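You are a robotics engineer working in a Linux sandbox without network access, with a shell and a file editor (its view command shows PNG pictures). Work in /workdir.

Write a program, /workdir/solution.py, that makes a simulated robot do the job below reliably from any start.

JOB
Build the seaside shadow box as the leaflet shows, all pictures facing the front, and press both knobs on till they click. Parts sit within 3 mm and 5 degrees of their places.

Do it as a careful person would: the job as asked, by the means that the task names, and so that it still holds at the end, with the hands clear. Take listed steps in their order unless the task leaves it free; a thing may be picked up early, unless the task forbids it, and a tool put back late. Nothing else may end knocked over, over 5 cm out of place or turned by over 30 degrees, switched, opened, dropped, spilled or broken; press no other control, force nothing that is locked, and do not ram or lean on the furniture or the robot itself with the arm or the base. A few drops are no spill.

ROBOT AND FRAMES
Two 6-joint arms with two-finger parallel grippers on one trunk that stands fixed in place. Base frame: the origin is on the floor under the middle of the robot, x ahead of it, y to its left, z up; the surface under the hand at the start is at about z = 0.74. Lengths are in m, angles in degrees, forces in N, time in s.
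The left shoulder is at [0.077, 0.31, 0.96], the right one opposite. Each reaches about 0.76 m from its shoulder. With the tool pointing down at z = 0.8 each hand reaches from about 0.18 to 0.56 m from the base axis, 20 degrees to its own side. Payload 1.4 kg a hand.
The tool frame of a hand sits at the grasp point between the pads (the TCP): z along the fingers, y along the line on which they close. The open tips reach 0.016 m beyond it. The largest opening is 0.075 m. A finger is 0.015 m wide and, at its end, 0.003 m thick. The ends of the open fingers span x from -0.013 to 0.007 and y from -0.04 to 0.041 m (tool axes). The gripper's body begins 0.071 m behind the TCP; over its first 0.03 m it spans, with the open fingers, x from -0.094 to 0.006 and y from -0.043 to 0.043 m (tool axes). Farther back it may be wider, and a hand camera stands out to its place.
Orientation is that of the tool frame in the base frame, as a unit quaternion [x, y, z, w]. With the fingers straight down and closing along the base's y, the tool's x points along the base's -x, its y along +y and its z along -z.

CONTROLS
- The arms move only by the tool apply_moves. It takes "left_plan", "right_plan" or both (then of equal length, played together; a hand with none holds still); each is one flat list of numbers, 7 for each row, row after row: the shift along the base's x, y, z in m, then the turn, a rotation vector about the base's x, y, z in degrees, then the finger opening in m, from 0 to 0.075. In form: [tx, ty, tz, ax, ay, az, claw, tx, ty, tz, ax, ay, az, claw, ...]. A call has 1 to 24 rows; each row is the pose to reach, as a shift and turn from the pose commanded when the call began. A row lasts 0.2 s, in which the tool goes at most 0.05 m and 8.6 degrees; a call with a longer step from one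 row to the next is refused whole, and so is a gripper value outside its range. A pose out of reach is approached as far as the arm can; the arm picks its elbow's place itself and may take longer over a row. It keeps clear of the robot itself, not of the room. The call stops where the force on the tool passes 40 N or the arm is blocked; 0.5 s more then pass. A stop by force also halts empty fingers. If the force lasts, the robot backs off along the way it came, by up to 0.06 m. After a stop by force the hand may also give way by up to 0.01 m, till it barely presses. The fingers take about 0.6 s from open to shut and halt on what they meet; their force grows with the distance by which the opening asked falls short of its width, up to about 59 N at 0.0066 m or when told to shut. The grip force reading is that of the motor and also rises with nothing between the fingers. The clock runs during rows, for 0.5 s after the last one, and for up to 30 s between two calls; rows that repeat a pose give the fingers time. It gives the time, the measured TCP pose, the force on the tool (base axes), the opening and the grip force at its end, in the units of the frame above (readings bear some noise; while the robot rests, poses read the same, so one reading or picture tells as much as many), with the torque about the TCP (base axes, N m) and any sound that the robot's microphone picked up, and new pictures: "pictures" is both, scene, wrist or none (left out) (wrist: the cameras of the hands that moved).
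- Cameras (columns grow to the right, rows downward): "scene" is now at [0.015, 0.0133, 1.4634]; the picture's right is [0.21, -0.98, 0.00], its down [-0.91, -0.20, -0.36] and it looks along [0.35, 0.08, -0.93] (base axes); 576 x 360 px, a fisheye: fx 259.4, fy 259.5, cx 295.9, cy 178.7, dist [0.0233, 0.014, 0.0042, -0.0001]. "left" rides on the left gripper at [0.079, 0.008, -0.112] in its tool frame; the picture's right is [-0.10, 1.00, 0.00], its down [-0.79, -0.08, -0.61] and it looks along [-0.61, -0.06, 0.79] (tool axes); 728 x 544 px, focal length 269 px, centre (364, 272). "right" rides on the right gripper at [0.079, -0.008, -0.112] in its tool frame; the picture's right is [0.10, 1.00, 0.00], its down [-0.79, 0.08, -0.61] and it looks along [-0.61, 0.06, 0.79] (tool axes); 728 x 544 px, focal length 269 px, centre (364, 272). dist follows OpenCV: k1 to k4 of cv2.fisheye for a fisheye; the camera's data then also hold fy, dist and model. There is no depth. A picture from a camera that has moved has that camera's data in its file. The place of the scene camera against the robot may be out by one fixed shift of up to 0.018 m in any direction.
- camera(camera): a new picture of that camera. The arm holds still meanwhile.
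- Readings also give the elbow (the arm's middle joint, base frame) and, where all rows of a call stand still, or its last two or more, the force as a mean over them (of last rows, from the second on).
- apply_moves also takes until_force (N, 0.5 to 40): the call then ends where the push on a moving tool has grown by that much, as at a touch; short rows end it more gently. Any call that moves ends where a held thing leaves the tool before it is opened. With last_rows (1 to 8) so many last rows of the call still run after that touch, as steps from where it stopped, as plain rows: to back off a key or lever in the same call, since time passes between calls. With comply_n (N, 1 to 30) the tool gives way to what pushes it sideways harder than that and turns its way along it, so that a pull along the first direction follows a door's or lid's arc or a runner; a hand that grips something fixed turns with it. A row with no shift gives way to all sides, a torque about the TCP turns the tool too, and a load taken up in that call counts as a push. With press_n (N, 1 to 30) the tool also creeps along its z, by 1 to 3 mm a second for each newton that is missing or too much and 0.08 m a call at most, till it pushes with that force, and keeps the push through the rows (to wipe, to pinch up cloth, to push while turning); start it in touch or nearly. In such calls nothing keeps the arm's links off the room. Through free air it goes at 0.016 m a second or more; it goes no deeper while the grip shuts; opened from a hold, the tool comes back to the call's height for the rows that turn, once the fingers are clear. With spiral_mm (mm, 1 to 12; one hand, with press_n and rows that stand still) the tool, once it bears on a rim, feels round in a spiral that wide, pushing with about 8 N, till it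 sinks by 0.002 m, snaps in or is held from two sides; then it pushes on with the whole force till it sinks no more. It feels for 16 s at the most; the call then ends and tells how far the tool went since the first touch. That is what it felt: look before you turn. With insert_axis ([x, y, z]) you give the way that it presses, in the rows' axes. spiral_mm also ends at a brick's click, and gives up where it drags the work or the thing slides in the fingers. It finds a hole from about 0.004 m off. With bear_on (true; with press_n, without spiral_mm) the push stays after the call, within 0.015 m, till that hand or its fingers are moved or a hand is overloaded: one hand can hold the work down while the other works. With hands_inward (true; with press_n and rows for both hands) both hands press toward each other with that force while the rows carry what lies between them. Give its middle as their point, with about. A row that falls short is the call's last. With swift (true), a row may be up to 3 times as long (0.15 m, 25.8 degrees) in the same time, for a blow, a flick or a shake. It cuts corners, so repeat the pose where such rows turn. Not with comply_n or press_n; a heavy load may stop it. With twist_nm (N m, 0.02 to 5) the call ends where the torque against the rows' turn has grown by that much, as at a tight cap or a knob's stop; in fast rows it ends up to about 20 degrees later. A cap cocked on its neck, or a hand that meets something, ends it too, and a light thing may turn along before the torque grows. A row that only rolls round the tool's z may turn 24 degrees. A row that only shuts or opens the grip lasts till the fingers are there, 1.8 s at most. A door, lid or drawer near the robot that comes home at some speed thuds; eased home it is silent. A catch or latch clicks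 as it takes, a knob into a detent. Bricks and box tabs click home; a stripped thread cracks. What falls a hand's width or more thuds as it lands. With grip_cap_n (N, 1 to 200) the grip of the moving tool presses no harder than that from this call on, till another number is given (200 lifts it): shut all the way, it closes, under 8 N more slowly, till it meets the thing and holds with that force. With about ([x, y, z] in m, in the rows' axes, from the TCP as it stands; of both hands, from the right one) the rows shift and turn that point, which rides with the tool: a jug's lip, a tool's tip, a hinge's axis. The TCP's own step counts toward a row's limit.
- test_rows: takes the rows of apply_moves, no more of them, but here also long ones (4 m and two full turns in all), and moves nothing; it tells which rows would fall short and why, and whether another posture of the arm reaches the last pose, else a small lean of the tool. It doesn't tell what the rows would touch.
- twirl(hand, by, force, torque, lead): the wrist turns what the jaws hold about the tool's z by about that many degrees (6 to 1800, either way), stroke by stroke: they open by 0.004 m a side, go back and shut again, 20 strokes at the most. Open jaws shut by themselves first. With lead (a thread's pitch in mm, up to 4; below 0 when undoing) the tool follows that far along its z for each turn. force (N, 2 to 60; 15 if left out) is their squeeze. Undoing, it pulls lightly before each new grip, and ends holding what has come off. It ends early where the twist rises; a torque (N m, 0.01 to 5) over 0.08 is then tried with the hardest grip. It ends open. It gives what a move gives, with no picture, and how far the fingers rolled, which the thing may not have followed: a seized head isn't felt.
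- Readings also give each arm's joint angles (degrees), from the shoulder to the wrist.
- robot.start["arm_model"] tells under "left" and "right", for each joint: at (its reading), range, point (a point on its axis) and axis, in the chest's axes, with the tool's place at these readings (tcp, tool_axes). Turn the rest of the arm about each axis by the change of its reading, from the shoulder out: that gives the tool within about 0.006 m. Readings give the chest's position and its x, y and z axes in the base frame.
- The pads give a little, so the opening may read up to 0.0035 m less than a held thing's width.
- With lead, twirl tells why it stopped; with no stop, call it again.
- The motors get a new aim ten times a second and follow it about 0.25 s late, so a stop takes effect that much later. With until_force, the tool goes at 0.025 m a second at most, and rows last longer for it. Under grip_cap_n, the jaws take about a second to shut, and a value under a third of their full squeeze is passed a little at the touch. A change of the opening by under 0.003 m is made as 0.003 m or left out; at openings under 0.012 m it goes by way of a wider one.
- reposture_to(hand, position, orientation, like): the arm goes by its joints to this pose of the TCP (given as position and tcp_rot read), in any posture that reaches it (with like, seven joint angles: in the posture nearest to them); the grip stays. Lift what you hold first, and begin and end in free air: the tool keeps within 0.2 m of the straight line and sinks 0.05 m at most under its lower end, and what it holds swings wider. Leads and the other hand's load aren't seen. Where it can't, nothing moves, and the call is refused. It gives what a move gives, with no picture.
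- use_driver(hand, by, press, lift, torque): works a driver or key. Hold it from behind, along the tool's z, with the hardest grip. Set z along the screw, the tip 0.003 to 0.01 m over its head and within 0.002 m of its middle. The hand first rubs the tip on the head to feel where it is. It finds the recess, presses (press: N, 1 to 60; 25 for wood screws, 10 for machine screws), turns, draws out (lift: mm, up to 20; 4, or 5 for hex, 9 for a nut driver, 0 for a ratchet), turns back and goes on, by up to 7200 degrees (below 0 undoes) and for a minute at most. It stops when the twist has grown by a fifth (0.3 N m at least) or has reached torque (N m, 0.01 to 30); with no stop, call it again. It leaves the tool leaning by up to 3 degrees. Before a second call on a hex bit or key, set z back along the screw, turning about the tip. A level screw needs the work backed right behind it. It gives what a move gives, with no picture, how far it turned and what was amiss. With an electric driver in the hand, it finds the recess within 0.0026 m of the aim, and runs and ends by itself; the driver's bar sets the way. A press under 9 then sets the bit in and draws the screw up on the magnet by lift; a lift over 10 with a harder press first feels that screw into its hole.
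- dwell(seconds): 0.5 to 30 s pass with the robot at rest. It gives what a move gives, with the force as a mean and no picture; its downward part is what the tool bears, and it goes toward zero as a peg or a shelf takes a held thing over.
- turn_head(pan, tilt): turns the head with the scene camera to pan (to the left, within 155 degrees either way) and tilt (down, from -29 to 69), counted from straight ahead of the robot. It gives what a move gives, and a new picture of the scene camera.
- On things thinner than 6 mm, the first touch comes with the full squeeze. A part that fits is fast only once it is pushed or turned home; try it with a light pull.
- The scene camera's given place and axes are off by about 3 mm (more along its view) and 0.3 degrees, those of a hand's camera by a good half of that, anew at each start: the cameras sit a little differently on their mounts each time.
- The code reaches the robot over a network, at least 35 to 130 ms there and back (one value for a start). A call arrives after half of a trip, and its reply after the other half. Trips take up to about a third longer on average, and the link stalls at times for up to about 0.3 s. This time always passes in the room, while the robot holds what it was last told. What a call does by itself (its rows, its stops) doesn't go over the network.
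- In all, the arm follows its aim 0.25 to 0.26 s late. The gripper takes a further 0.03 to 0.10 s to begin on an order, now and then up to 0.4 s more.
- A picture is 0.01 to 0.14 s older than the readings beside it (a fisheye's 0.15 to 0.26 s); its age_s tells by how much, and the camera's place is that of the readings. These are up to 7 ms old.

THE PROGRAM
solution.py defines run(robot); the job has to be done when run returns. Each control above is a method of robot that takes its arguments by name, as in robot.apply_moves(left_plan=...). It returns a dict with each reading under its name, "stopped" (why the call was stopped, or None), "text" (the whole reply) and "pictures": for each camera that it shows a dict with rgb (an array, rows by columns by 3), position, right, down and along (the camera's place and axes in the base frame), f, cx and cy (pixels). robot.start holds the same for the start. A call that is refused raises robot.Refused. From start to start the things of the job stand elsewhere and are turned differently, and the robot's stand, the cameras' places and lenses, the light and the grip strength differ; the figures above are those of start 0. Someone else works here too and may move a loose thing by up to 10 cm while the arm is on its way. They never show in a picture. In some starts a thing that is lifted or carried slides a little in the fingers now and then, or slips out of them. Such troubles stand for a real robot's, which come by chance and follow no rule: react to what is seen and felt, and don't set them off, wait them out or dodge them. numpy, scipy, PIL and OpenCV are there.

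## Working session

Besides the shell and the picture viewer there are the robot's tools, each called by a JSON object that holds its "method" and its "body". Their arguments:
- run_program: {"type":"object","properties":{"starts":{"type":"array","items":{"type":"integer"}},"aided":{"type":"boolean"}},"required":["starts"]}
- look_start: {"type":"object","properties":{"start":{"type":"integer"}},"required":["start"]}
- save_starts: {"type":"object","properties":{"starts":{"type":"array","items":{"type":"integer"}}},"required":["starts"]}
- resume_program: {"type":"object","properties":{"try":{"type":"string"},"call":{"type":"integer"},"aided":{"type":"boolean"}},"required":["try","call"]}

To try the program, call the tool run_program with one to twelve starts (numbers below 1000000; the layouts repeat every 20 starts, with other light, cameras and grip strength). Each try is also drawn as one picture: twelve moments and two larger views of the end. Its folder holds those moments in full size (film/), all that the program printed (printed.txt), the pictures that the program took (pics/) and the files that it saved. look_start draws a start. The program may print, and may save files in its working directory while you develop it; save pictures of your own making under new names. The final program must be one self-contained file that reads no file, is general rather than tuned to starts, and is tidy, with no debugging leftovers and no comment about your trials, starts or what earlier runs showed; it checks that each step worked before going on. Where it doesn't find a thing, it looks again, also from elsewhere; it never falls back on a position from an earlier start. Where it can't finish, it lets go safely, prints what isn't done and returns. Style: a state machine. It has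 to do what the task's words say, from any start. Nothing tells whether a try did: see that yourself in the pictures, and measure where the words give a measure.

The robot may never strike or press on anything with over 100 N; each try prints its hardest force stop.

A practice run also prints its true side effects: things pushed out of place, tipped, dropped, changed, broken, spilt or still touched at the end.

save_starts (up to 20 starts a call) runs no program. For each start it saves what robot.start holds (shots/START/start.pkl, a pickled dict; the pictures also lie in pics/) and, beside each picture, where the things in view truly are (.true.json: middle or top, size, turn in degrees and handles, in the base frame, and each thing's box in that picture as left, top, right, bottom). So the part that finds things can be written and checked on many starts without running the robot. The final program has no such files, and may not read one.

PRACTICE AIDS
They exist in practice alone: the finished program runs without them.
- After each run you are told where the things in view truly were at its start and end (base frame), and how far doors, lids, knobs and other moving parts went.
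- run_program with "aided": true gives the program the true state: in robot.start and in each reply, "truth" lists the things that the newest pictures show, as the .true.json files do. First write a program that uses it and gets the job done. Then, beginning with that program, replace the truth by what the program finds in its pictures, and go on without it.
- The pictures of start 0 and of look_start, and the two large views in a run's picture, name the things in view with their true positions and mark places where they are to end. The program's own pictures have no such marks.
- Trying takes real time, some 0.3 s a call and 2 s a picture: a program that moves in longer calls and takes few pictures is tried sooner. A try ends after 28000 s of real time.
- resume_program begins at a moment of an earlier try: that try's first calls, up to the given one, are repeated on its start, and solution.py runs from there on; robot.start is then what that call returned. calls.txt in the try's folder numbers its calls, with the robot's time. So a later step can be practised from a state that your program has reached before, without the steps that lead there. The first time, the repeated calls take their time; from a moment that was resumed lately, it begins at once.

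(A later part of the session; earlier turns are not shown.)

```bash
cd /workdir && cat src/55_view.py src/60_arm.py
```

```text
# ---------------------------------------------------------------------------
# Seeing: fitting the belief to one picture, and searching it for a thing
# ---------------------------------------------------------------------------
class Match:
    """How well a thing's edges lay on a picture: the number of points, and the share that agreed."""

    def __init__(self, agreement=()):
        self.count = len(agreement)
        self.share = float(np.mean(agreement)) if self.count else 0.0
        self.seen = self.count >= 10 and self.share >= 0.4
        self.clear = self.seen and self.share >= 0.55
        self.missing = self.count >= 20 and not self.seen


def overall(matches):
    """The share of all the matched things' points that agreed."""
    counts, shares = np.array([(match.count, match.share) for match in matches.values()]).T
    return np.average(shares, weights=counts + 1e-9)


class View:
    """One picture, the camera that took it, and a function that lists the items that may hide parts of it."""

    def __init__(self, belief, picture, camera, screens=list):
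        self.belief, self.picture, self.camera, self.screens, self.fields = belief, picture, camera, screens, {}

    def corners(self, thing):
        """Some of the thing's corners that lie in the picture, in the camera's frame."""
        lens, corners = self.picture.lens, thing.mesh.packed().corners
        points = apply(inverse(self.camera.pose()) @ thing.pose(), corners[::1 + len(corners) // 60])
        pixels = lens.project(points)
        return points[(points[:, 2] > 0.03) & (pixels >= 0).all(1) & (pixels < (lens.width, lens.height)).all(1)]

    def doubt(self, thing):
        """How many pixels the thing may be off in the picture (one standard deviation)."""
        points, moves = self.corners(thing), self.belief.slopes_from(self.camera, thing)
        if not len(points):
            return 0.0
        spread = moves @ self.belief.spread @ moves.T
        rows = [pixel_slopes(points, axis, self.picture.lens.f) for axis in np.eye(2)]
        return np.sqrt(max(((slopes @ spread) * slopes).sum(1).mean() for slopes in rows))

    def field(self, shrink):
        """The directions of the picture's edges, and the nearness of what may screen them."""
        if shrink not in self.fields:
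            lens, real = self.picture.level(shrink)
            screening = cv2.dilate(render(self.screens(), self.camera.pose(), lens, 1)[2], disc_kernel(2))
            self.fields[shrink] = np.dstack([direction_field(real), screening])
        return self.fields[shrink]

    def slide(self, things, move, reach, shrink):
        """Draws the things, after a move, and slides the drawing over the picture by up to reach pixels.

        Gives the best score, the shift in pixels, and the middle of the things' edges in the
        camera's frame; or None if they are not in view.
        """
        lens, camera = self.picture.level(shrink)[0], self.camera.pose()
        items = [(thing.mesh, move @ thing.pose()) for thing in things]
        window = window_round(items, camera, lens, 3)
        if window is None:
            return None
        crop = lens.cropped(*window)
        colour, owner, nearness = render(items, camera, crop)
        own = (owner >= 0).astype(np.uint8)
        template = direction_field(features(colour)) * cv2.dilate(own, disc_kernel(1))[..., None]
        weight = (template ** 2).sum(2)
        v, u = np.nonzero((weight > 0.3) & (own > 0))
        if len(u) < 8:
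            return None
        r, (x0, y0, x1, y1) = int(np.ceil(reach / shrink)), window
        area = np.pad(self.field(shrink), ((r, r), (r, r), (0, 0)))[y0:y1 + 2 * r, x0:x1 + 2 * r]
        area *= area[..., 6:] < BEHIND * nearness[v, u].mean()
        scores = sum(cv2.matchTemplate(area[..., k:k + 3].copy(), template[..., k:k + 3].copy(), cv2.TM_CCORR)
                     for k in (0, 3))
        _, best, _, place = cv2.minMaxLoc(scores / weight.sum())
        middle = crop.rays([[u.mean(), v.mean()]])[0] / nearness[v, u].mean()
        return best, (np.array(place) - r) * float(shrink), middle

    def span(self, thing, place):
        """The thing's size in the picture, in pixels, if it were at a pose."""
        return thing.mesh.size() * self.picture.lens.f / gap(place, self.camera.pose())[0]

    def rough_step(self, things, axis):
        """A first step that lays the things roughly on the picture, by a turn about an axis and a shift."""
        lens, camera, place = self.picture.lens, self.camera.pose(), things[0].pose()
        moves = self.belief.slopes_from(self.camera, things[0])
        turning = axis @ camera[:3, :3] @ moves[3:]
        count = int(np.degrees(np.sqrt(turning @ self.belief.spread @ turning)))
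        reach, shrink = min(3 * self.doubt(things[0]), 90), 2 if self.span(things[0], place) > 180 else 1
        best, step = -np.inf, np.zeros(len(turning))
        for angle in np.radians(2.5) * np.arange(-count, count + 1):
            spin = pose(place[:3, 3], rotation(axis * angle)) @ shift(*-place[:3, 3])
            found = self.slide(things, spin, reach, shrink)
            if found and found[0] > best:
                best, pixels, middle = found
                before = apply(inverse(spin @ camera) @ camera, middle)
                rows = np.vstack([pixel_slopes(before, np.eye(2), lens.f) @ moves, turning])
                surprise = np.r_[(lens.project(middle) - lens.project(before))[0] + pixels, angle]
                step = self.belief.gain(rows, (0.7, 0.7, np.radians(0.7))) @ surprise
        return step

    def study(self, things, others=(), doubt=None, axis=None):
        """Fits the belief to the things' edges, the first thing being the main one. Gives each thing's Match.

        doubt is how many pixels that thing may be off, and axis the one about which it may be turned the most.
        """
        belief, matches = self.belief, {thing: Match() for thing in things}
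        things = [thing for thing in things if len(self.corners(thing))]
        if not things:
            return matches
        before, prior = belief.state(), np.linalg.inv(belief.spread)
        step, information = np.zeros(len(prior)), 0
        if doubt is None:
            doubt = self.doubt(things[0])
            if doubt > 3.5:
                step = self.rough_step(things, self.camera.pose()[:3, 2] if axis is None else axis)
        levels = [(2, 4), (1, 3), (1, 2)]
        if self.span(things[0], things[0].pose()) < 120:
            levels = [(1, 4), (1, 3), (1, 2)]
        elif doubt > 2.5:
            levels = [(4, 4), (2, 4), (2, 3), (1, 3), (1, 2)]
        for shrink, reach in levels:
            belief.restore(before)
            belief.advance(step)
            camera = self.camera.pose()
            edges = Edges(self.picture, camera, [thing.item() for thing in things],
                          [thing.item() for thing in others], self.screens(), shrink, reach)
            if not edges.count:
                continue
            maps = np.array([belief.slopes_from(self.camera, thing) for thing in things])
            blurs = [self.blur(thing) for thing in things]
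            result = edges.solve(maps, blurs, prior, step, [True] * len(things))
            if (shrink, reach) == levels[-1]:
                matches.update({thing: Match(result[2][edges.item == k]) for k, thing in enumerate(things)})
                result = edges.solve(maps, blurs, prior, step, [matches[thing].seen for thing in things])
                information = result[1]
            step = result[0]
        belief.restore(before)
        if any(match.seen for match in matches.values()):
            belief.advance(step)
            belief.spread = np.linalg.inv(prior + information)
        return matches

    def blur(self, thing):
        """The spread of a thing's pose that one picture leaves, for faults of the lens and of the model.

        The size of a small thing's outline tells little of its distance.
        """
        place = inverse(self.camera.pose()) @ thing.pose()
        root = adjoint(place) * sigmas(0.1 + 0.25 * np.linalg.norm(place[:3, 3]) / self.picture.lens.f / MM, 0.08)
        away = np.r_[place[:3, 3] * (6 * MM / thing.mesh.size()) ** 2, 0, 0, 0]
        return root @ root.T + np.outer(away, away)

    def on_level(self, pixels, z):
        """Where the rays through the pixels meet a height."""
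        camera = self.camera.pose()
        rays = self.picture.lens.rays(pixels) @ camera[:3, :3].T
        return camera[:3, 3] + rays * ((z - camera[2, 3]) / np.minimum(rays[:, 2], -0.05))[:, None]

    def slid(self, things, guess, distance, shrink):
        """The best match of the things when the first is slid over its level from a guess: score and pose."""
        camera, lens = self.camera.pose(), self.picture.lens
        reach = min(distance * lens.f / gap(guess, camera)[0], 120)
        found = self.slide(things, guess @ inverse(things[0].pose()), reach, shrink)
        if not found:
            return -1.0, guess
        middle = apply(camera, found[2])
        return found[0], shift(*self.on_level(lens.project(found[2]) + found[1], middle[2])[0] - middle) @ guess

    def search(self, things, guesses, distance, sigma, others=(), keep=4):
        """Seeks the first thing, with those riding on it, within a distance of the guessed poses.

        If it is found the belief takes it in. Gives its Match.
        """
        belief, thing = self.belief, things[0]
        span = self.span(thing, guesses[0]) if guesses else 0
        shrink = 4 if span > 200 else 2 if span > 50 else 1
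        ranked = sorted((self.slid(things, guess, distance, shrink) for guess in guesses), key=lambda pair: -pair[0])
        ranked = sorted((self.slid(things, guess, 0.02, max(shrink // 2, 1)) for _, guess in ranked[:3 * keep]),
                        key=lambda pair: -pair[0])
        before, tried = belief.state(), []
        best = 0, Match(), before
        for _, guess in ranked:
            if len(tried) < keep and not any(within(guess, other, 0.01, 8) for other in tried):
                tried.append(guess)
                belief.restore(before)
                belief.put(thing, None, guess, sigma)
                matches = self.study(things, others, doubt=3 if shrink > 2 else 0)
                if matches[thing].seen and overall(matches) > best[0]:
                    best = overall(matches), matches[thing], belief.state()
        belief.restore(best[2])
        return best[1]

    def red_spots(self, z, diameter):
        """The places, on a level, of red patches of about that size."""
        rgb = cv2.GaussianBlur(self.picture.rgb, (0, 0), 0.7).astype(np.float32)
        red = (rgb[..., 0] > 1.75 * rgb[..., 1] + 8) & (rgb[..., 0] > 1.6 * rgb[..., 2] + 8)
        count, _, stats, middles = cv2.connectedComponentsWithStats(red.astype(np.uint8))
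        if count < 2:
            return []
        places, camera = self.on_level(middles[1:], z), self.camera.pose()
        across = diameter * self.picture.lens.f / ((places - camera[:3, 3]) @ camera[:3, 2])
        fill = stats[1:, cv2.CC_STAT_AREA] / across ** 2
        return list(places[(fill > 0.2) & (fill < 2.6)])


# ---------------------------------------------------------------------------
# Moving an arm
# ---------------------------------------------------------------------------
class Trouble(Exception):
    """A step did not work out."""


class Obstacles:
    """The bounding boxes of some (mesh, pose) items."""
    FAR = 0.04

    def __init__(self, items):
        solids = [(inverse(T @ middle), half) for mesh, T in items for middle, half in mesh.solids]
        self.frames = np.array([frame for frame, _ in solids]).reshape(-1, 4, 4)
        self.halves = np.array([half for _, half in solids]).reshape(-1, 3)

    def distances(self, points, chosen=slice(None)):
        frames = self.frames[chosen]
        local = points @ frames[:, :3, :3].transpose(0, 2, 1) + frames[:, None, :3, 3]
        beyond = np.abs(local) - self.halves[chosen, None]
        return np.linalg.norm(np.maximum(beyond, 0), axis=2) + np.minimum(beyond.max(2), 0)

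    def clearance(self, T, probes):
        """The least gap, up to FAR, between the boxes and balls (x, y, z, radius) given in the frame T."""
        points = apply(T, probes[:, :3])
        low, high = points.min(0), points.max(0)
        frames = self.frames
        middles = -(frames[:, None, :3, 3] @ frames[:, :3, :3])[:, 0]
        extents = (self.halves[:, None] @ np.abs(frames[:, :3, :3]))[:, 0] + self.FAR + probes[:, 3].max()
        near = ((middles + extents > low) & (middles - extents < high)).all(1)
        return min((self.distances(points, near) - probes[:, 3]).min(initial=self.FAR), self.FAR)


class Arm:
    """One arm. All poses that it is given are true ones, as the belief has them."""
    OFFSETS = np.radians([0.5, 0.6, 0.6, 3, 2.5, 3.5])
    SLACK = sigmas(1.2, 0.35)
    FRICTION = np.array([0.13, 0.5, 0.2, 0.15, 0.24, 0.18])
    SCATTER, LEAST_STEP = np.radians([0.1, 0.14, 0.18, 0.16, 0.12, 0.13]), 0.06
    STIFFNESS, WIDEST = np.radians([80, 80, 80, 11, 10, 10]), 0.075

    def __init__(self, robot, belief, side):
        self.robot, self.belief, self.side, self.chain = robot, belief, side, Chain(robot.start, side)
        self.outward = 1 if side == "left" else -1
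        self.berth = shift(0.186, 0.48 * self.outward, 0.99) @ turn("z", 55 * self.outward) @ DOWN
        self.shoulder = belief.add(Thing("shoulder", None, None, np.eye(4)), sigmas(25, 0.05))
        self.joints = belief.add(Joints(self.chain, self.shoulder), self.OFFSETS)
        self.tool = belief.add(Thing("hand", None, self.joints, np.eye(4)), self.SLACK)
        # Whatever the joints' offsets, the position reads about right on the table ahead of the shoulder.
        self.joints.read(shift(0.38, 0.31 * self.outward, 0.8) @ DOWN)
        belief.tell(belief.slopes(self.joints)[:3], np.zeros(3), np.full(3, 2.5 * MM))
        self.clicks = 0
        self.note(robot.start)
        self.mount = inverse(self.joints.reading) @ camera_pose(robot.start["pictures"][side])
        self.lens = hand_picture(robot.start["pictures"][side]).lens
        self.camera = belief.add(Thing("camera", None, self.tool, self.mount), sigmas(1.5, 0.2))
        self.command, self.opening = self.joints.reading, self.width
        self.friction, self.sag = self.FRICTION, np.zeros(6)

    def pose(self):
        return self.tool.pose()

    def items(self):
        return hand_items(self.pose(), self.width)

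    def fingers(self):
        return Mesh().add(FINGER, shift(y=self.width / 2)).add(FINGER, MIRROR @ shift(y=self.width / 2))

    def links(self):
        """The forearm and the wrist, as rough bars."""
        bars, places = [], apply(self.shoulder.local, self.joints.places)
        for a, b in zip(places[1:5], places[2:6]):
            length = np.linalg.norm(b - a)
            axis = np.cross((0, 0, 1), b - a)
            lean = rotation(axis / (np.linalg.norm(axis) + 1e-9) * np.arccos((b - a)[2] / length))
            bars.append((Mesh().block((-42, 42), (-42, 42), (-30, length / MM + 30), CHARCOAL), pose(a, lean)))
        return bars

    def balls(self, angles):
        """Balls (x, y, z, radius) that outline the arm from the elbow on, at these joint readings."""
        places = apply(self.shoulder.local, self.chain.forward(angles + self.joints.offsets)[1])
        spine, hand = np.vstack([np.linspace(places[2], places[3], 7), places[4:]]), hand_probes(self.opening)
        hand = np.vstack([hand[hand[:, 3] == 0][::5], hand[hand[:, 3] > 0]])
        return np.vstack([np.c_[spine, np.full(len(spine), 0.05)],
                          np.c_[apply(self.place(angles), hand[:, :3]), hand[:, 3]]])

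    def holds(self, thickness):
        return self.opening == 0 and thickness - 3.6 * MM < self.width < thickness + 1.5 * MM

    def note(self, reply):
        """Takes in the readings of a reply. What was known of the arm's give fades as it moves."""
        side = self.side
        reading = pose(reply[side + "_position"], Rotation.from_quat(reply[side + "_tcp_rot"]).as_matrix())
        distance, angle = gap(reading, self.joints.reading)
        travel = distance / 0.25 + angle / 60
        share = np.exp(-travel)
        self.tool.local = nudge(share * step_of(self.tool.local))
        self.belief.fade(self.tool, share, self.SLACK)
        self.belief.loosen(self.joints, self.OFFSETS * 0.03 * np.sqrt(travel))
        self.joints.read(reading)
        self.width = reply[side + "_width"]
        self.clicks += any(sound in reply["text"] for sound in ("snap", "click"))

    def solve(self, poses):
        """Joint readings at which the tool truly has these poses, and the degrees to spare."""
        return self.chain.solve(inverse(self.shoulder.local) @ poses @ inverse(self.tool.local), self.joints.offsets)

    def place(self, angles):
        """The tool's true pose at these joint readings."""
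        return self.shoulder.local @ self.chain.forward(angles + self.joints.offsets)[0] @ self.tool.local

    def send(self, commands, opening=None, rest=1, pace=0.03, **options):
        """Plays commanded poses, with rows put between them as needed, and holds the last one for some rows."""
        self.opening = min(self.opening if opening is None else opening, self.WIDEST)
        rows = []
        for a, b in zip([self.command, *commands], commands):
            count = max(1, int(np.ceil(max(np.divide(gap(a, b), (pace, 6))))))
            rows += [blend(a, b, (k + 1) / count) for k in range(count)]
        rows += [rows[-1] if rows else self.command] * rest
        for first in range(0, len(rows), 22):
            chunk, origin = rows[first:first + 22], self.command
            plan = [[*(T[:3, 3] - origin[:3, 3]), *np.degrees(arc_between(origin, T)), self.opening] for T in chunk]
            reply = self.robot.apply_moves(**{self.side + "_plan": np.ravel(plan).tolist()}, **options)
            self.note(reply)
            self.command = chunk[-1]
            if reply["stopped"] or "out of reach" in reply["text"]:
                self.wait()
                self.command = self.aim(self.joints.angles)
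                raise Trouble(f"the {self.side} arm was stopped: {reply['stopped'] or 'out of reach'}")

    def eased(self, path):
        """A path of joint readings with more put between them where the elbow, nearly straight, has to go slowly."""
        rows = []
        for a, b in zip([self.joints.angles, *path], path):
            rate = np.interp(min(a[2], b[2]), (30, 55), (2, 6))
            rows += list(np.linspace(a, b, 2 + int(abs(b[2] - a[2]) / rate))[1:])
        return rows

    def drive(self, path, free=True, lead=0.0, **options):
        """Goes through joint readings, commanding each joint ahead by a lead and by what its friction holds back.

        A joint that is to stay is commanded to the middle of its friction band. In free air, the
        error that remains tells how wide the bands are and where they lie.
        """
        reached, ways, commands = self.joints.angles, np.zeros(6), []
        for angles in self.eased(path):
            moving = np.abs(angles - reached) > self.LEAST_STEP
            ways = np.where(moving, np.sign(angles - reached), ways)
            reached = np.where(moving, angles, reached)
            commands.append(self.aim(reached + lead + ways * self.friction))
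        self.send(commands, **options)
        if free:
            short = np.clip(reached - self.joints.angles, -1, 1)
            self.sag = np.clip(self.sag + 0.3 * short * ((ways != 0) | (np.abs(short) > 0.3)), -2.5, 2.5)
            self.friction = np.clip(self.friction + 0.1 * np.clip(short, -0.4, 0.4) * ways,
                                    0.5 * self.FRICTION, 2 * self.FRICTION)

    def aim(self, angles):
        """The pose to command for these joint angles, given how the joints sag."""
        return self.chain.forward(np.clip(angles + self.sag, *(self.chain.limits + (0.5, -0.5)).T))[0]

    def lead(self, points, forces):
        """The degrees by which the soft joints are deflected when the hand exerts forces at points (base frame)."""
        here = self.pose()
        force, torque = np.sum(forces, 0), np.cross(np.subtract(points, here[:3, 3]), forces).sum(0)
        return self.joints.slopes.T @ np.r_[force @ here[:3, :3], torque @ here[:3, :3]] / self.STIFFNESS

    def glide(self, poses, pace=0.01, **options):
        """Goes straight from pose to pose."""
        path = []
        for a, b in zip([self.pose(), *poses], poses):
            count = max(1, int(np.ceil(max(np.divide(gap(a, b), (pace, 4))))))
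            path += [blend(a, b, (k + 1) / count) for k in range(count)]
        self.drive(self.solve(path)[0], **options)

    def rise(self, height, **options):
        self.glide([shift(z=height) @ self.pose()], **options)

    def error(self, goal, point):
        """The step that would bring a point of the tool to the goal, and that point's step for a radian of each joint.

        Both are given in level axes: along the fingers' faces, across them, and up.
        """
        here, along = self.pose(), np.cross(goal[:3, 1], (0, 0, 1))
        along /= np.linalg.norm(along)
        axes = np.array([along, np.cross((0, 0, 1), along), (0, 0, 1)])
        step = np.r_[axes @ (apply(goal, point) - apply(here, point)), axes @ arc_between(here, goal)]
        return step, adjoint(inverse(pose(apply(here, point), axes.T)) @ self.joints.pose()) @ self.joints.slopes

    def step_to(self, goal, point, tolerance, **options):
        """One small move toward the goal. As each joint that moves adds some scatter, only the useful ones do."""
        step, slopes = self.error(goal, point)
        step, slopes, best = step / tolerance, slopes / tolerance[:, None], (np.inf, None)
        for used in list(itertools.product((0, 1), repeat=6))[1:]:
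            change = np.linalg.lstsq(slopes * used, step, rcond=None)[0]
            change *= np.degrees(np.abs(change)) > self.LEAST_STEP
            scatter = (slopes * self.SCATTER * (change != 0)) ** 2
            cost = ((step - slopes @ change) ** 2).sum() + 0.5 * scatter.sum() + 1e3 * (not change.any())
            best = min(best, (cost, np.degrees(change)), key=by_first)
        self.drive([self.joints.angles + best[1]], **options)

    def settle(self, goal, point, tolerance, tries=8, **options):
        """Corrects the arm until a point of the tool is within a tolerance of where it would be at the goal."""
        for _ in range(tries):
            if (np.abs(self.error(goal, point)[0]) < tolerance).all():
                return
            self.step_to(goal, point, tolerance, **options)

    def push(self, goal, point, newtons, sway=0.0):
        """Presses a point of the tool straight down, by deflecting the joints from where they would be at a goal.

        With sway, a level force meanwhile winds outward to that many newtons, which works a caught part loose.
        """
        turns = np.linspace(0, 2, 15)[:15 * (sway > 0)]
        winding = sway * (0.4 + 0.3 * turns) * np.exp(2j * np.pi * turns)
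        angles, commands = self.solve(goal)[0], []
        for level in (0, 0, *winding, 0):
            lead = self.lead([apply(self.pose(), point)], [(level.real, level.imag, -newtons)])
            commands.append(self.aim(angles + lead + np.clip(lead, -self.friction, self.friction)))
        self.send(commands, rest=2, pace=0.015 if sway else 0.008)

    def tow(self, track, held, sole):
        """Slides a gripped thing along a track. The joints lead by what the friction under its sole takes."""
        newtons = 3.5
        for first in range(0, len(track) - 1, 4):
            leg = track[first:first + 5]
            feet, ways = apply(leg[0], sole), apply(leg[-1], sole) - apply(leg[0], sole)
            unit = self.lead(feet, ways / (np.linalg.norm(ways, axis=1)[:, None] + 0.3 * MM) / len(sole))
            goals = [shift(z=-2 * MM) @ T @ held for T in leg[1:]]
            self.glide(goals, pace=0.004, free=False, lead=newtons * unit)
            short, torques = self.solve(goals[-1])[0] - self.joints.angles, unit * self.STIFFNESS
            newtons = np.clip(newtons + 0.6 * short @ torques / (unit @ torques + 0.05), 1, 8)
        self.relax()

    def relax(self):
        """Stops pushing: the joints are commanded to where they are."""
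        self.drive([self.joints.angles], free=False, pace=0.008)

    def wait(self):
        self.note(self.robot.dwell(seconds=1.0))

    def jaws(self, opening):
        self.send([], opening, rest=4)

    def exits(self, end, obstacles, probes, room):
        """Clear ways up and in from a pose, each as its cost, its joint readings and the gap at its far end."""
        radius = self.chain.radius(end)
        inward = self.chain.to_wrist(end) * (-1, -1, 0) / radius
        needed, found = min(obstacles.clearance(end, probes) - 1.5 * MM, room), []
        for lift, pull, power in itertools.product((0, 0.03, 0.06, 0.1, 0.15), (0, 0.04, 0.09), (2, 0.7)):
            if (power < 1 and not (lift and pull)) or pull > max(radius - 0.14, 0):
                continue
            shares = np.linspace(0, 1, 2 + int((lift + pull) / 0.015))
            steps = np.outer(shares ** power, inward * pull) + np.outer(shares, (0, 0, lift))
            path, spare = self.solve([shift(*step) @ end for step in steps])
            path = np.clip(path, *(self.chain.limits + (1, -1)).T)
            gaps = [obstacles.clearance(self.place(angles), probes) for angles in path]
            if min(gaps) >= needed:
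                stretch = np.maximum(np.minimum(spare[0], (14, 3)) - spare.min(), 0) @ (0.012, 0.06)
                cost = lift + 1.3 * pull + 10 * max(room - gaps[-1], 0) + stretch
                found.append((cost, list(path), gaps[-1] - 1.5 * MM))
        return found

    def routes(self, goal, obstacles, probes, room=0.022):
        """Clear ways to the goal, as joint readings, the shortest first. A way may rise and draw in at either end."""
        def crossing(a, b, gaps):
            ends = self.place(a), self.place(b)
            distance, angle = gap(*ends)
            path = np.linspace(a, b, 2 + int(max(distance / 0.02, angle / 5, np.abs(b - a).max() / 5)))
            for T in map(self.place, path):
                needed = min(room, *(near + 0.1 * gap(T, end)[0] for near, end in zip(gaps, ends)))
                if obstacles.clearance(T, probes) < needed:
                    return None
            return list(path)

        pairs = itertools.product(*(self.exits(end, obstacles, probes, room) for end in (self.pose(), goal)))
        for (_, first, near), (_, last, far) in sorted(pairs, key=lambda pair: pair[0][0] + pair[1][0]):
            middle = crossing(first[-1], last[-1], (near, far))
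            if middle:
                yield first[1:] + middle + last[::-1]
```

```bash
cd /workdir && cat src/50_belief.py src/65_kit.py; cat dev/dbg.py; ls /tmp/*.py
```

```text
# ---------------------------------------------------------------------------
# The belief: where everything is, and how surely (one Kalman filter)
# ---------------------------------------------------------------------------
def sigmas(mm, degrees):
    """Standard deviations of a step, from shifts in mm and turns in degrees (one for all, or one per axis)."""
    return np.r_[np.broadcast_to(mm, 3) * MM, np.radians(np.broadcast_to(degrees, 3))]


def flat(mm, degrees):
    """Standard deviations for a thing that stands on a level surface."""
    return sigmas((mm, mm, 0.1), (0.03, 0.03, degrees))


class Thing:
    """Anything with a pose against a parent (None for the base frame)."""

    def __init__(self, name, mesh, parent, local):
        self.name, self.mesh, self.parent, self.local = name, mesh, parent, local
        self.slopes, self.span = np.eye(6), None

    def pose(self):
        return self.local if self.parent is None else self.parent.pose() @ self.local

    def item(self):
        return self.mesh, self.pose()

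    def advance(self, step):
        self.local = self.local @ nudge(step)

    def rides_on(self, other):
        return self is other or (self.parent is not None and self.parent.rides_on(other))


class Joints(Thing):
    """The tool's pose as the motors read it, corrected by an offset for each joint."""

    def __init__(self, chain, shoulder):
        super().__init__("joints", None, shoulder, np.eye(4))
        self.chain, self.offsets = chain, np.zeros(6)
        self.reading, self.angles, self.places = chain.tool, chain.rest, None

    def advance(self, step):
        self.offsets = self.offsets + np.degrees(step)
        self.local, self.places, self.slopes = self.chain.forward(self.angles + self.offsets)

    def read(self, reading):
        self.reading, self.angles = reading, self.chain.solve(reading)[0]
        self.advance(np.zeros(6))


class Belief:
    """The things, and the joint covariance of a small step of each against its parent."""

    def __init__(self):
        self.things, self.spread = [], np.zeros((0, 0))

    def add(self, thing, sigma):
        size = len(self.spread)
        thing.span, self.spread = slice(size, size + 6), np.pad(self.spread, (0, 6))
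        self.things.append(thing)
        self.loosen(thing, sigma)
        return thing

    def loosen(self, thing, sigma, about=np.eye(4)):
        """The thing may have moved by so much, about a frame given in its own."""
        root = adjoint(about) * sigma
        self.spread[thing.span, thing.span] += root @ root.T

    def fade(self, thing, share, sigma):
        """Keeps only a share of what is known of the thing's step."""
        self.spread[thing.span] *= share
        self.spread[:, thing.span] *= share
        self.loosen(thing, sigma * np.sqrt(1 - share ** 2))

    def put(self, thing, parent, local, sigma):
        thing.parent, thing.local = parent, local
        self.fade(thing, 0, sigma)

    def slopes(self, thing):
        """The thing's step, in its own frame, for a unit of each unknown."""
        result, back, link = np.zeros((6, len(self.spread))), inverse(thing.pose()), thing
        while link is not None:
            result[:, link.span] = adjoint(back @ link.pose()) @ link.slopes
            link = link.parent
        return result

    def slopes_from(self, viewer, thing):
        """The thing's step against a viewer, in the viewer's frame."""
        return adjoint(inverse(viewer.pose()) @ thing.pose()) @ self.slopes(thing) - self.slopes(viewer)

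    def attach(self, thing, parent):
        """From now on the thing rides on another parent."""
        before, place = self.slopes(thing), thing.pose()
        thing.parent, thing.local = parent, place if parent is None else inverse(parent.pose()) @ place
        change = np.eye(len(self.spread))
        change[thing.span] += before - self.slopes(thing)
        self.spread = change @ self.spread @ change.T

    @contextlib.contextmanager
    def riding(self, things, carrier):
        """For a while, some loose things ride on a carrier."""
        for thing in things:
            self.attach(thing, carrier)
        try:
            yield
        finally:
            for thing in things:
                self.attach(thing, None)

    def gain(self, rows, noise):
        return self.spread @ rows.T @ np.linalg.inv(rows @ self.spread @ rows.T + np.diag(np.square(noise)))

    def tell(self, rows, surprise, noise):
        """Takes in a measurement: rows times the unknowns are surprise, give or take noise."""
        gain = self.gain(rows, noise)
        self.advance(gain @ surprise)
        self.spread = self.spread - gain @ rows @ self.spread

    def steer(self, thing, local, about, axes, sigma):
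        """The thing is now at a new pose against its parent, as far as some axes of a frame in it go."""
        rows = np.zeros((6, len(self.spread)))
        rows[:, thing.span] = adjoint(inverse(about))
        self.tell(rows[axes], step_of(inverse(thing.local @ about) @ local @ about)[axes], sigma[axes])

    def advance(self, step):
        for thing in self.things:
            thing.advance(step[thing.span])

    def state(self):
        return self.spread.copy(), [dict(vars(thing)) for thing in self.things]

    def restore(self, state):
        self.spread = state[0].copy()
        for thing, values in zip(self.things, state[1]):
            vars(thing).update(values)


# ---------------------------------------------------------------------------
# The things of the job, and the ways to hold them
# ---------------------------------------------------------------------------
PINCH = np.array([1.4 * MM, 0, FINGER_TIP])


def at(x, y, z=0.0, yaw=0.0):
    """A level pose, given in mm and degrees."""
    return shift(x * MM, y * MM, z * MM) @ turn("z", yaw)


def grips_at(place, offsets=(0,), leans=(0,), yaws=(0, 180)):
    """Tool poses that pinch across a place's y, each with how awkward it is. The fingertips reach down to the place."""
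    return [(place @ at(offset, 0, 5.2 * abs(np.sin(np.radians(lean))), yaw) @ turn("y", lean) @ DOWN @ shift(*-PINCH),
             0.09 * abs(lean) + 0.1 * abs(offset)) for offset in offsets for lean in leans for yaw in yaws]


class Part(Thing):
    """A thing to be built in.

    seat is its pose in the box, and turns are the yaws under which it looks the same. entry is how far
    above the seat it meets its socket, grooves or pins, depth how deep it stands in its holder, and short
    how far above the seat it may seem to stop when it is down.
    crowns are the grips, right at its top, for setting it upright once it stands in the box.
    """

    def __init__(self, name, mesh, side, grips, thickness, seat, entry, depth=0.0, turns=(0,), short=2.0):
        super().__init__(name, mesh, None, np.eye(4))
        self.side, self.seat, self.turns = side, seat, [turn("z", yaw) for yaw in turns]
        self.thickness, self.entry, self.depth, self.short = np.multiply((thickness, entry, depth, short), MM)
        self.height, self.sole = mesh.packed().corners[:, 2].max(), mesh.corners[mesh.corners[:, 2] < 0.1 * MM]
        self.skin = np.pad(mesh.skin(), ((0, 0), (0, 1)))
        self.tolerance = sigmas((0.6, 0.5, 2.0), (1.0, 0.7, min(np.degrees(MM / np.ptp(self.skin[:, 0])), 2)))
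        body, own = hand_probes(0), Obstacles([(mesh, np.eye(4))])
        self.grips = [(grip, cost) for grip, cost in grips if own.clearance(grip, body[body[:, 3] > 0]) > 0.012]
        self.upright, self.board, self.holder, self.crowns = depth > 0, None, None, []


IN_SLOT = sigmas((0.25, 0.2, 0.15), (1.0, 0.15, 0.3))
LOOSE = sigmas((10, 10, 6), (5, 5, 8))


class Kit:
    """Everything on the table. The parts are listed in the leaflet's order."""

    def __init__(self, belief):
        self.belief, self.parts = belief, []
        self.box, self.leaflet = self.add("box", box_mesh()), self.add("leaflet", leaflet_mesh())
        leans = (0, 15, -15, 30, -30, 45, -45)
        slots = [(holder, length, 9.5) for _, length, holder, _, _, _ in CUTOUTS.values()]
        slots += [(holder, 100, HOLDER_DEPTH) for holder in SIDE_HOLDERS]
        long_slots = [(holder, 152, HOLDER_DEPTH) for holder in (SKY_HOLDER, PANE_HOLDER)]
        self.boards = {"left": self.add("cutout board", board_mesh(slots)),
                       "right": self.add("panel board", board_mesh(long_slots, RAILS))}

        for name, (mesh, _, holder, socket, height, offsets) in CUTOUTS.items():
            grips = grips_at(at(0, 0, height), offsets, leans[:5])
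            cutout = Part(name, mesh, "left", grips, 4, at(*socket, FLOOR_TOP), SOCKET_DEPTH, 9.5)
            cutout.crowns = grips_at(at(0, 0, max(height, cutout.height / MM - 14)), offsets, leans[:5])
            self.stand(cutout, holder)
        self.cutouts = list(self.parts)
        grooves, grips = POST_TOP - FLOOR_TOP, grips_at(at(0, 0, 66), (0, 15, -15), leans, (0,))
        for name, x, holder in zip(("left side panel", "right side panel"), (-82.4, 82.4), SIDE_HOLDERS):
            seat = at(x, 0, FLOOR_TOP, 90)
            self.stand(Part(name, side_mesh(), "left", grips, 4, seat, grooves, HOLDER_DEPTH, (0, 180), 5), holder)
        grips = grips_at(at(0, 0, 67), (0, 15, -15, 35, -35), leans)
        for name, mesh, y, holder in (("sky", sky_mesh(), 56.4, SKY_HOLDER), ("pane", pane_mesh(), -56.4, PANE_HOLDER)):
            self.stand(Part(name, mesh, "right", grips, 4, at(0, y, FLOOR_TOP), grooves, HOLDER_DEPTH, short=5), holder)
        self.pane = self.parts[-1]
        self.lid = Part("top frame", lid_mesh(), "right", grips_at(at(0, 0, 11), (0, 12, -12), leans[:5], (0,)), 14,
                        at(0, 0, POST_TOP), PIN_TOP - POST_TOP, turns=(0, 180))
        lid_top = POST_TOP + LID_THICKNESS
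        grips = [(grip, awkward + height / 2) for height in (4, 8)
                 for grip, awkward in grips_at(at(0, 0, height), (0,), leans[:5], (0, 15))]
        self.knobs = [Part(name, knob_mesh(), "right", grips, 18, at(*pin, lid_top), PIN_TOP - lid_top,
                           turns=range(0, 360, 30), short=5.5) for name, pin in zip(("front knob", "back knob"), PINS)]
        self.parts += [belief.add(part, LOOSE) for part in (self.lid, *self.knobs)]
        for part in (self.lid, *self.knobs):
            part.board = self.boards["right"]
        self.unknown = [*self.boards.values(), self.box, self.leaflet, self.lid, *self.knobs]

        posts = [at(80 * x, 54 * y, POST_TOP - 16, yaw) for x, y in rectangle(-1, 1, -1, 1) for yaw in (0, 90)]
        rails = [at(x, y, BOARD_TOP + 3, 90) for x in RAILS for y in (-35, -85)]
        self.handles = {self.box: [(post, 16 * MM) for post in posts],
                        self.boards["left"]: [(at(*holder, BOARD_TOP + 3), 10.7 * MM) for holder, _, _ in slots],
                        self.boards["right"]: [(rail, 8 * MM) for rail in rails]}

    def add(self, name, mesh):
        return self.belief.add(Thing(name, mesh, None, np.eye(4)), LOOSE)

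    def stand(self, part, holder):
        part.board, part.holder = self.boards[part.side], at(*holder, BOARD_TOP)
        part.parent, part.local = part.board, part.holder
        self.parts.append(self.belief.add(part, IN_SLOT))

    def with_riders(self, thing):
        return [thing] + [part for part in self.parts if part is not thing and part.rides_on(thing)]

    def things(self):
        """The things whose places are known."""
        return [thing for thing in (self.box, *self.boards.values(), self.leaflet, *self.parts)
                if not any(thing.rides_on(other) for other in self.unknown)]

    def level(self, place):
        """The height of the surface, board or table, at a place."""
        for board in self.boards.values():
            if self.lies_on(board, place):
                return TABLE_Z + BOARD_TOP * MM
        return TABLE_Z

    def lies_on(self, board, place):
        known = board in self.boards.values() and board not in self.unknown
        return known and np.abs(apply(inverse(board.pose()), place)[:2]).max() < 0.14

    def nearest(self, place):
        """The box or board that is nearest to a place."""
        return min((self.box, *self.boards.values()),
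                   key=lambda thing: (not self.lies_on(thing, place), np.linalg.norm(thing.pose()[:3, 3] - place)))

    def loose(self):
        """The parts that lie about by themselves."""
        return [part for part in self.parts if part.parent is None and part not in self.unknown]

    def seek(self, view, thing, middle, distance):
        """Searches a picture for a thing within a distance of a place. Tells whether it was found."""
        things, upright = self.with_riders(thing), turn("z", -90)
        others = [other for other in self.things() if other not in things]
        if thing in self.knobs:
            spots = [spot for spot in view.red_spots(TABLE_Z + 0.018, 0.018)
                     if np.hypot(*(spot - middle)[:2]) < distance and not self.crowded(spot, others)]
            guesses, reach, sigma = [shift(*spot[:2], self.level(spot)) for spot in spots], 0.005, flat(4, 0.1)
        else:
            if thing is self.lid:
                yaws, z, sigma = range(0, 180, 12), TABLE_Z + 0.012, LOOSE
            else:
                yaws, z, sigma = range(0, 360, 12) if thing is self.box else range(-15, 16, 5), TABLE_Z, flat(10, 8)
                if thing is self.box and thing not in self.unknown:
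                    yaws = heading(thing.pose()) + 90 + np.arange(-48, 49, 8)
            spots = np.arange(-int(distance / 0.18), int(distance / 0.18) + 1) * 0.2
            guesses = [shift(middle[0], middle[1] + y, z) @ turn("z", yaw) @ upright for yaw in yaws for y in spots]
            reach = min(distance, 0.17)
        found = view.search(things, guesses, reach, sigma, others).seen
        if found and thing in self.unknown:
            self.unknown.remove(thing)
        return found

    def seek_unknown(self, view):
        """Searches a picture for the things whose places are unknown: first the boards, then the rest near them."""
        left, right = self.boards.values()
        for board, y in ((left, 0.25), (right, -0.33)):
            if board in self.unknown:
                self.seek(view, board, np.array([0.41, y, TABLE_Z]), 0.2)
        if left not in self.unknown and right not in self.unknown:
            middle, tray = (left.pose()[:3, 3] + right.pose()[:3, 3]) / 2, right.pose()[:3, 3]
            places = {self.box: (middle, 0.2), self.leaflet: (middle + (0.2, 0, 0), 0.17), self.lid: (tray, 0.2)}
            for thing, (place, distance) in {**places, **dict.fromkeys(self.knobs, (tray, 0.3))}.items():
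                if thing in self.unknown:
                    self.seek(view, thing, place, distance)
        for part in self.parts:
            if part.upright and part in self.unknown and self.box not in self.unknown:
                self.seek_plate(view, part)

    def seek_plate(self, view, part):
        """Checks whether a lost plate has stayed in its holder or has sunk into its seat."""
        before, others = self.belief.state(), self.things()
        for base, local in ((part.board, part.holder), (self.box, part.seat)):
            self.belief.put(part, base, local, IN_SLOT)
            if view.study([part], others)[part].clear:
                self.unknown.remove(part)
                return
            self.belief.restore(before)

    def crowded(self, spot, others):
        """Whether a red patch there belongs to another knob or to a cutout."""
        return any(np.hypot(*(spot - thing.pose()[:3, 3])[:2]) < (0.012 if thing in self.knobs else 0.05)
                   for thing in others if thing in self.knobs + self.cutouts)




# ---- development logging (not part of the final program) ----
import pickle, time, traceback
np.set_printoptions(precision=1, suppress=True, linewidth=200)
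LOG = open("log.txt", "w"); SNAPS = []; CALLS = [0]; TRUTH = {}; T0 = time.time(); STATES = []
def log(*a):
    LOG.write("%4d %4.0f " % (CALLS[0], time.time() - T0) + " ".join(str(x) for x in a) + "\n"); LOG.flush()
def f3(v, k=1000, n=1): return "(" + " ".join("%.*f" % (n, x * k) for x in v) + ")"
def f6(s): return f3(s[:3]) + f3(np.degrees(s[3:]), 1)
TNAME = {"box": "shadow box frame", "surf": "surf cutout", "beach huts": "beach hut cutout", "boat": "boat cutout", "wave": "wave cutout", "pier": "pier cutout", "lighthouse": "lighthouse cutout", "big wheel": "big wheel cutout", "left side panel": "striped side panel", "right side panel": "striped side panel", "sky": "sky panel", "pane": "clear pane", "front knob": "corner knob", "back knob": "corner knob"}
def vs_truth(thing):
    c = [t for t in TRUTH.get("now", []) if t["name"] == TNAME.get(thing.name, thing.name)]
    if not c: return ""
    k = thing.mesh.packed().corners; p = apply(thing.pose(), (k.min(0) + k.max(0)) / 2)
    t = min(c, key=lambda t: np.linalg.norm(p - t["centre"]))
    return "err" + f3(p - t["centre"], 1000, 0) + " y%.1f t%.0f/%d" % (wrap(heading(thing.pose()) - t["yaw"], 180), tilt(thing.pose()), t["tilt"])
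class Spy:
    def __init__(s, robot): s.r = robot; s.start = robot.start; s.Refused = robot.Refused
    def __getattr__(s, name):
        f = getattr(s.r, name)
        def call(**k):
            rep = f(**k); CALLS[0] += 1
            if "left_contact_force" in rep: TRUTH["reply"] = {k: v for k, v in rep.items() if k != "pictures"}
            if rep.get("pictures") and "truth" in rep: TRUTH["now"] = rep["truth"]
            extra = [l for l in rep.get("text", "").split("\n") if not l.startswith(("left_", "right_", "time", "chest", "head", "left joints", "right joints", "stops so", "taken"))]
            if any(extra): log("   TEXT", extra)
            if rep.get("pictures"): TRUTH["shot"] = {c: {k: v for k, v in p.items() if k != "rgb"} for c, p in rep["pictures"].items()}
            return rep
        return call
def snapshot(job):
    b = job.belief; idx = {id(t): i for i, t in enumerate(b.things)}
    return dict(spread=b.spread.copy(), things=[{k: (idx.get(id(v)) if k == "parent" else v) for k, v in vars(t).items() if k in ("parent", "local", "offsets", "reading", "angles", "places", "slopes")} for t in b.things],
                unknown=[idx[id(t)] for t in job.kit.unknown], eyes=[a.side for a in job.eyes], borrowed={idx[id(t)]: v for t, v in job.borrowed.items()}, holders={idx[id(p)]: p.holder for p in job.kit.parts}, fitting=job.fitting and (job.fitting.arm.side, idx[id(job.fitting.part)], idx[id(job.fitting.base)], job.fitting.seat, job.fitting.entry, job.fitting.hover), todo=[idx[id(t)] for t in job.todo], homes={idx[id(t)]: v for t, v in job.plan.homes.items()},
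                arms={s: {k: v for k, v in vars(a).items() if k in ("mount", "command", "opening", "width", "sag", "friction", "clicks")} for s, a in job.arms.items()},
                job={k: v for k, v in vars(job).items() if isinstance(v, (int, float, tuple, np.ndarray, str)) or v is None}, mover=idx.get(id(job.mover)), part=idx.get(id(job.part)), pinched=[idx[id(t)] for t in job.pinched], call=CALLS[0])
def unsnap(job, s):
    b = job.belief; b.spread = s["spread"].copy()
    for t, v in zip(b.things, s["things"]):
        vars(t).update(v); t.parent = None if v["parent"] is None else b.things[v["parent"]]
    job.eyes = [job.arms[k] for k in s["eyes"]]; job.borrowed = {b.things[i]: v for i, v in s["borrowed"].items()}
    for i, v in s["holders"].items(): b.things[i].holder = v
    f = s["fitting"]
    job.kit.unknown[:] = [b.things[i] for i in s["unknown"]]; job.todo = [b.things[i] for i in s["todo"]]
    job.plan.homes = {b.things[i]: v for i, v in s["homes"].items()}
    for k, a in job.arms.items(): vars(a).update(s["arms"][k])
    vars(job).update(s["job"]); job.mover = None if s["mover"] is None else b.things[s["mover"]]
    job.part = None if s.get("part") is None else b.things[s["part"]]; job.pinched = [b.things[i] for i in s.get("pinched", [])]
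    job.fitting = f and Fitting(job.arms[f[0]], b.things[f[1]], b.things[f[2]], *f[3:])
def wrap_method(cls, name, after=None, before=None):
    f = getattr(cls, name)
    def g(self, *a, **k):
        c = before(self, *a, **k) if before else None
        r = f(self, *a, **k)
        if after: after(self, r, c, *a, **k)
        return r
    g.__name__ = name; setattr(cls, name, g)
JOB = []
def post_snap(job, view, c, *a):
    s = snapshot(job); s.update(shot=TRUTH.get("shot"), steps=[], truth=TRUTH.get("now")); SNAPS.append(s)
wrap_method(Crew, "snap", post_snap); wrap_method(Crew, "overview", post_snap)
def relative(view, t): return inverse(view.camera.parent.pose()) @ t.pose() if view.camera.parent else t.pose()
def who(view): return "look#%d%s" % (len(SNAPS) - 1, list(SNAPS[-1]["shot"])[0][0].upper())
STUDIES = []
wrap_method(Crew, "study", lambda j, m, c, *a, **k: STUDIES.append(m))
def pre_locate(job, view, anchor, without=None):
    STUDIES.clear(); SNAPS[-1]["steps"].append(("locate", anchor.name, without and without.name)); return relative(view, anchor), view.doubt(anchor)
def post_locate(job, r, c, view, t, without=None):
    m = STUDIES[-1]
    log("  " + who(view), t.name, "" if r else "LOST", "/".join("%d:%.2f:%.2f" % (x[t].count, x[t].share, overall(x)) for x in STUDIES), "d%.1f" % c[1], f6(step_of(inverse(c[0]) @ relative(view, t))), vs_truth(t),
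        "BAD:" + ",".join("%s %d:%.2f" % (o.name, x.count, x.share) for o, x in m.items() if x.missing) if any(x.missing for x in m.values()) else "")
wrap_method(Crew, "locate", post_locate, pre_locate)
def pre_spot(job, view, t):
    SNAPS[-1]["steps"].append(("spot", t.name)); return relative(view, t), view.doubt(t)
def state_of(j):
    f = j.fitting
    return f6(step_of(inverse(f.base.pose() @ f.seat) @ f.part.pose())) if f and j.todo and f.part is j.todo[0] else ""
def post_spot(job, m, c, view, t):
    log("    spot", t.name, "%d:%.2f d%.1f" % (m.count, m.share, c[1]), f6(step_of(inverse(c[0]) @ relative(view, t))), vs_truth(t), "=>", state_of(job))
wrap_method(Crew, "spot", post_spot, pre_spot)
wrap_method(Kit, "seek", lambda s, r, c, view, thing, *a: log("  seek", thing.name, r, f3(thing.pose()[:3, 3], 1, 3), "%.0f" % heading(thing.pose()), vs_truth(thing)))
def post_settle(a, r, c, goal, point, *x, **k): log("  settle", CALLS[0] - c[0], c[1], "->", f6(a.error(goal, point)[0]))
wrap_method(Arm, "settle", post_settle, lambda a, goal, point, *x, **k: (CALLS[0], f6(a.error(goal, point)[0])))
def forces(a):
    r = TRUTH["reply"]; return "F" + f3(r.get(a.side + "_mean force", r[a.side + "_contact_force"]), 1) + " T" + f3(r[a.side + "_wrist_torque"], 1, 2)
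wrap_method(Arm, "jaws", lambda a, r, c, *x, **k: log("  jaws %.1f" % (a.width * 1000), f6(step_of(inverse(c) @ a.pose())), forces(a)), lambda a, *x, **k: a.pose())
wrap_method(Arm, "push", lambda a, r, c, g, p, *x: log("   push", x, state_of(JOB[0]), forces(a)))
wrap_method(Arm, "relax", lambda a, r, c: log("   relax", state_of(JOB[0]), forces(a)))
wrap_method(Arm, "glide", lambda a, r, c, poses, **k: log("  glide", f6(a.error(poses[-1], (0, 0, 0))[0]), "w%.1f" % (a.width * 1000), forces(a)))
wrap_method(Arm, "step_to", lambda a, r, c, *x, **k: k.get("free") is False and log("   down", state_of(JOB[0]), forces(a)))
DRIVES = []
wrap_method(Arm, "drive", lambda a, r, c, path, **k: DRIVES.append(dict(side=a.side, start=c[0], goal=path[-1], n=len(path), end=a.joints.angles, cmd=a.chain.solve(a.command)[0], sag=c[1], friction=c[2], free=k.get("free", True))), lambda a, *x, **k: (a.joints.angles, a.sag, a.friction))
wrap_method(Crew, "find_fingers", lambda j, r, c, a, v: log("  fingers", r, f6(step_of(inverse(a.mount) @ a.camera.local))))
wrap_method(Crew, "reach", lambda j, r, c, a, goal, *x: log("  reach", a.side, f3(goal[:3, 3], 1, 3), *([f6(a.error(goal, (0, 0, 0))[0]), "q", f3(a.joints.angles, 1, 0), "off", f3(a.joints.offsets, 1), "w%.1f" % (a.width * 1000)] if r else ["NO WAY"])))
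wrap_method(Fitting, "lower", lambda f, r, c, o: log("  lowered", o, "h%.1f" % (f.height() * 1000)))
def pre_lean(job, view, t):
    SNAPS[-1]["steps"].append(("fit_lean", t.name))
wrap_method(Crew, "fit_lean", lambda j, r, c, v, t: log("    lean", t.name, f6(step_of(inverse(t.seat) @ t.local)), vs_truth(t)), pre_lean)
wrap_method(Arm, "wait", lambda a, r, c: log("  wait"))
wrap_method(Arm, "tow", lambda a, r, c, track, held, sole: log("  towed", f6(step_of(inverse(track[-1]) @ a.pose() @ inverse(held)))))
def pre_state(name):
    def f(j):
        s = snapshot(j); s["state"] = name; STATES.append(s); p = j.todo[0] if j.todo else None; x = ""
        if name == "pick": x = "x%.0f lean%.0f yaw%.0f" % (apply(j.grip, PINCH)[0] * 1000, np.degrees(np.arcsin(j.grip[2, 0])), heading(j.grip))
        if name == "drag": x = "%s %s %.0f -> %s %.0f" % (j.mover.name, f3(j.mover.pose()[:2, 3], 1, 3), heading(j.mover.pose()), f3(j.goal[:2, 3], 1, 3), heading(j.goal))
        if name == "insert": x = "in hand " + f6(step_of(shift(*-PINCH) @ p.local @ j.grip @ shift(*PINCH))) + " eyes %d" % len(j.eyes)
        if name == "pick": p = j.part
        if name not in ("choose", "prepare"): log("STATE", name, p.name if p else "", x)
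        if STOP_AT and (name, p.name if p else "") == STOP_AT: raise KeyboardInterrupt
    return f
STOP_AT = None; RESUME = None
for n in [n for n in "survey calibrate choose arrange prepare make_way drag pick carry put_back insert press poke release inspect review straighten tidy give_up recover".split() if hasattr(Job, n)]:
    wrap_method(Job, n, None, pre_state(n))
_init = Trouble.__init__
def _t(self, *a): _init(self, *a); log("TROUBLE", *a)
Trouble.__init__ = _t
def run(robot):
    spy = Spy(robot)
    if RESUME:
        spy.start = pickle.loads(__import__("base64").b64decode(RESUME))["start"]
        for p in spy.start["pictures"].values(): p["rgb"] = np.zeros((544, 728, 3), np.uint8)
    job = Job(spy); JOB.append(job)
    try:
        if RESUME:
            s = pickle.loads(__import__("base64").b64decode(RESUME)); unsnap(job, s); CALLS[0] = s["call"]
            job.survey = lambda: getattr(job, s["state"])
        job.run()
    except KeyboardInterrupt: pass
    except Exception: log(traceback.format_exc()); print(traceback.format_exc()[-600:])
    finally:
        log("END todo", [p.name for p in job.todo]); print("left:", len(job.todo), "real %.0f s" % (time.time() - T0))
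        pickle.dump(dict(drives=DRIVES, looks=SNAPS, states=STATES, start={k: v for k, v in spy.start.items() if k != "pictures"}), open("snaps.pkl", "wb"))
/tmp/a.py
/tmp/e.py
/tmp/e1.py
/tmp/e2.py
/tmp/e3.py
/tmp/exp.py
/tmp/exp1.py
/tmp/exp2.py
/tmp/exp3.py
/tmp/exp4.py
/tmp/kt.py
/tmp/mw.py
/tmp/rel.py
/tmp/res.py
/tmp/sol_013.py
/tmp/t.py
/tmp/t1.py
```

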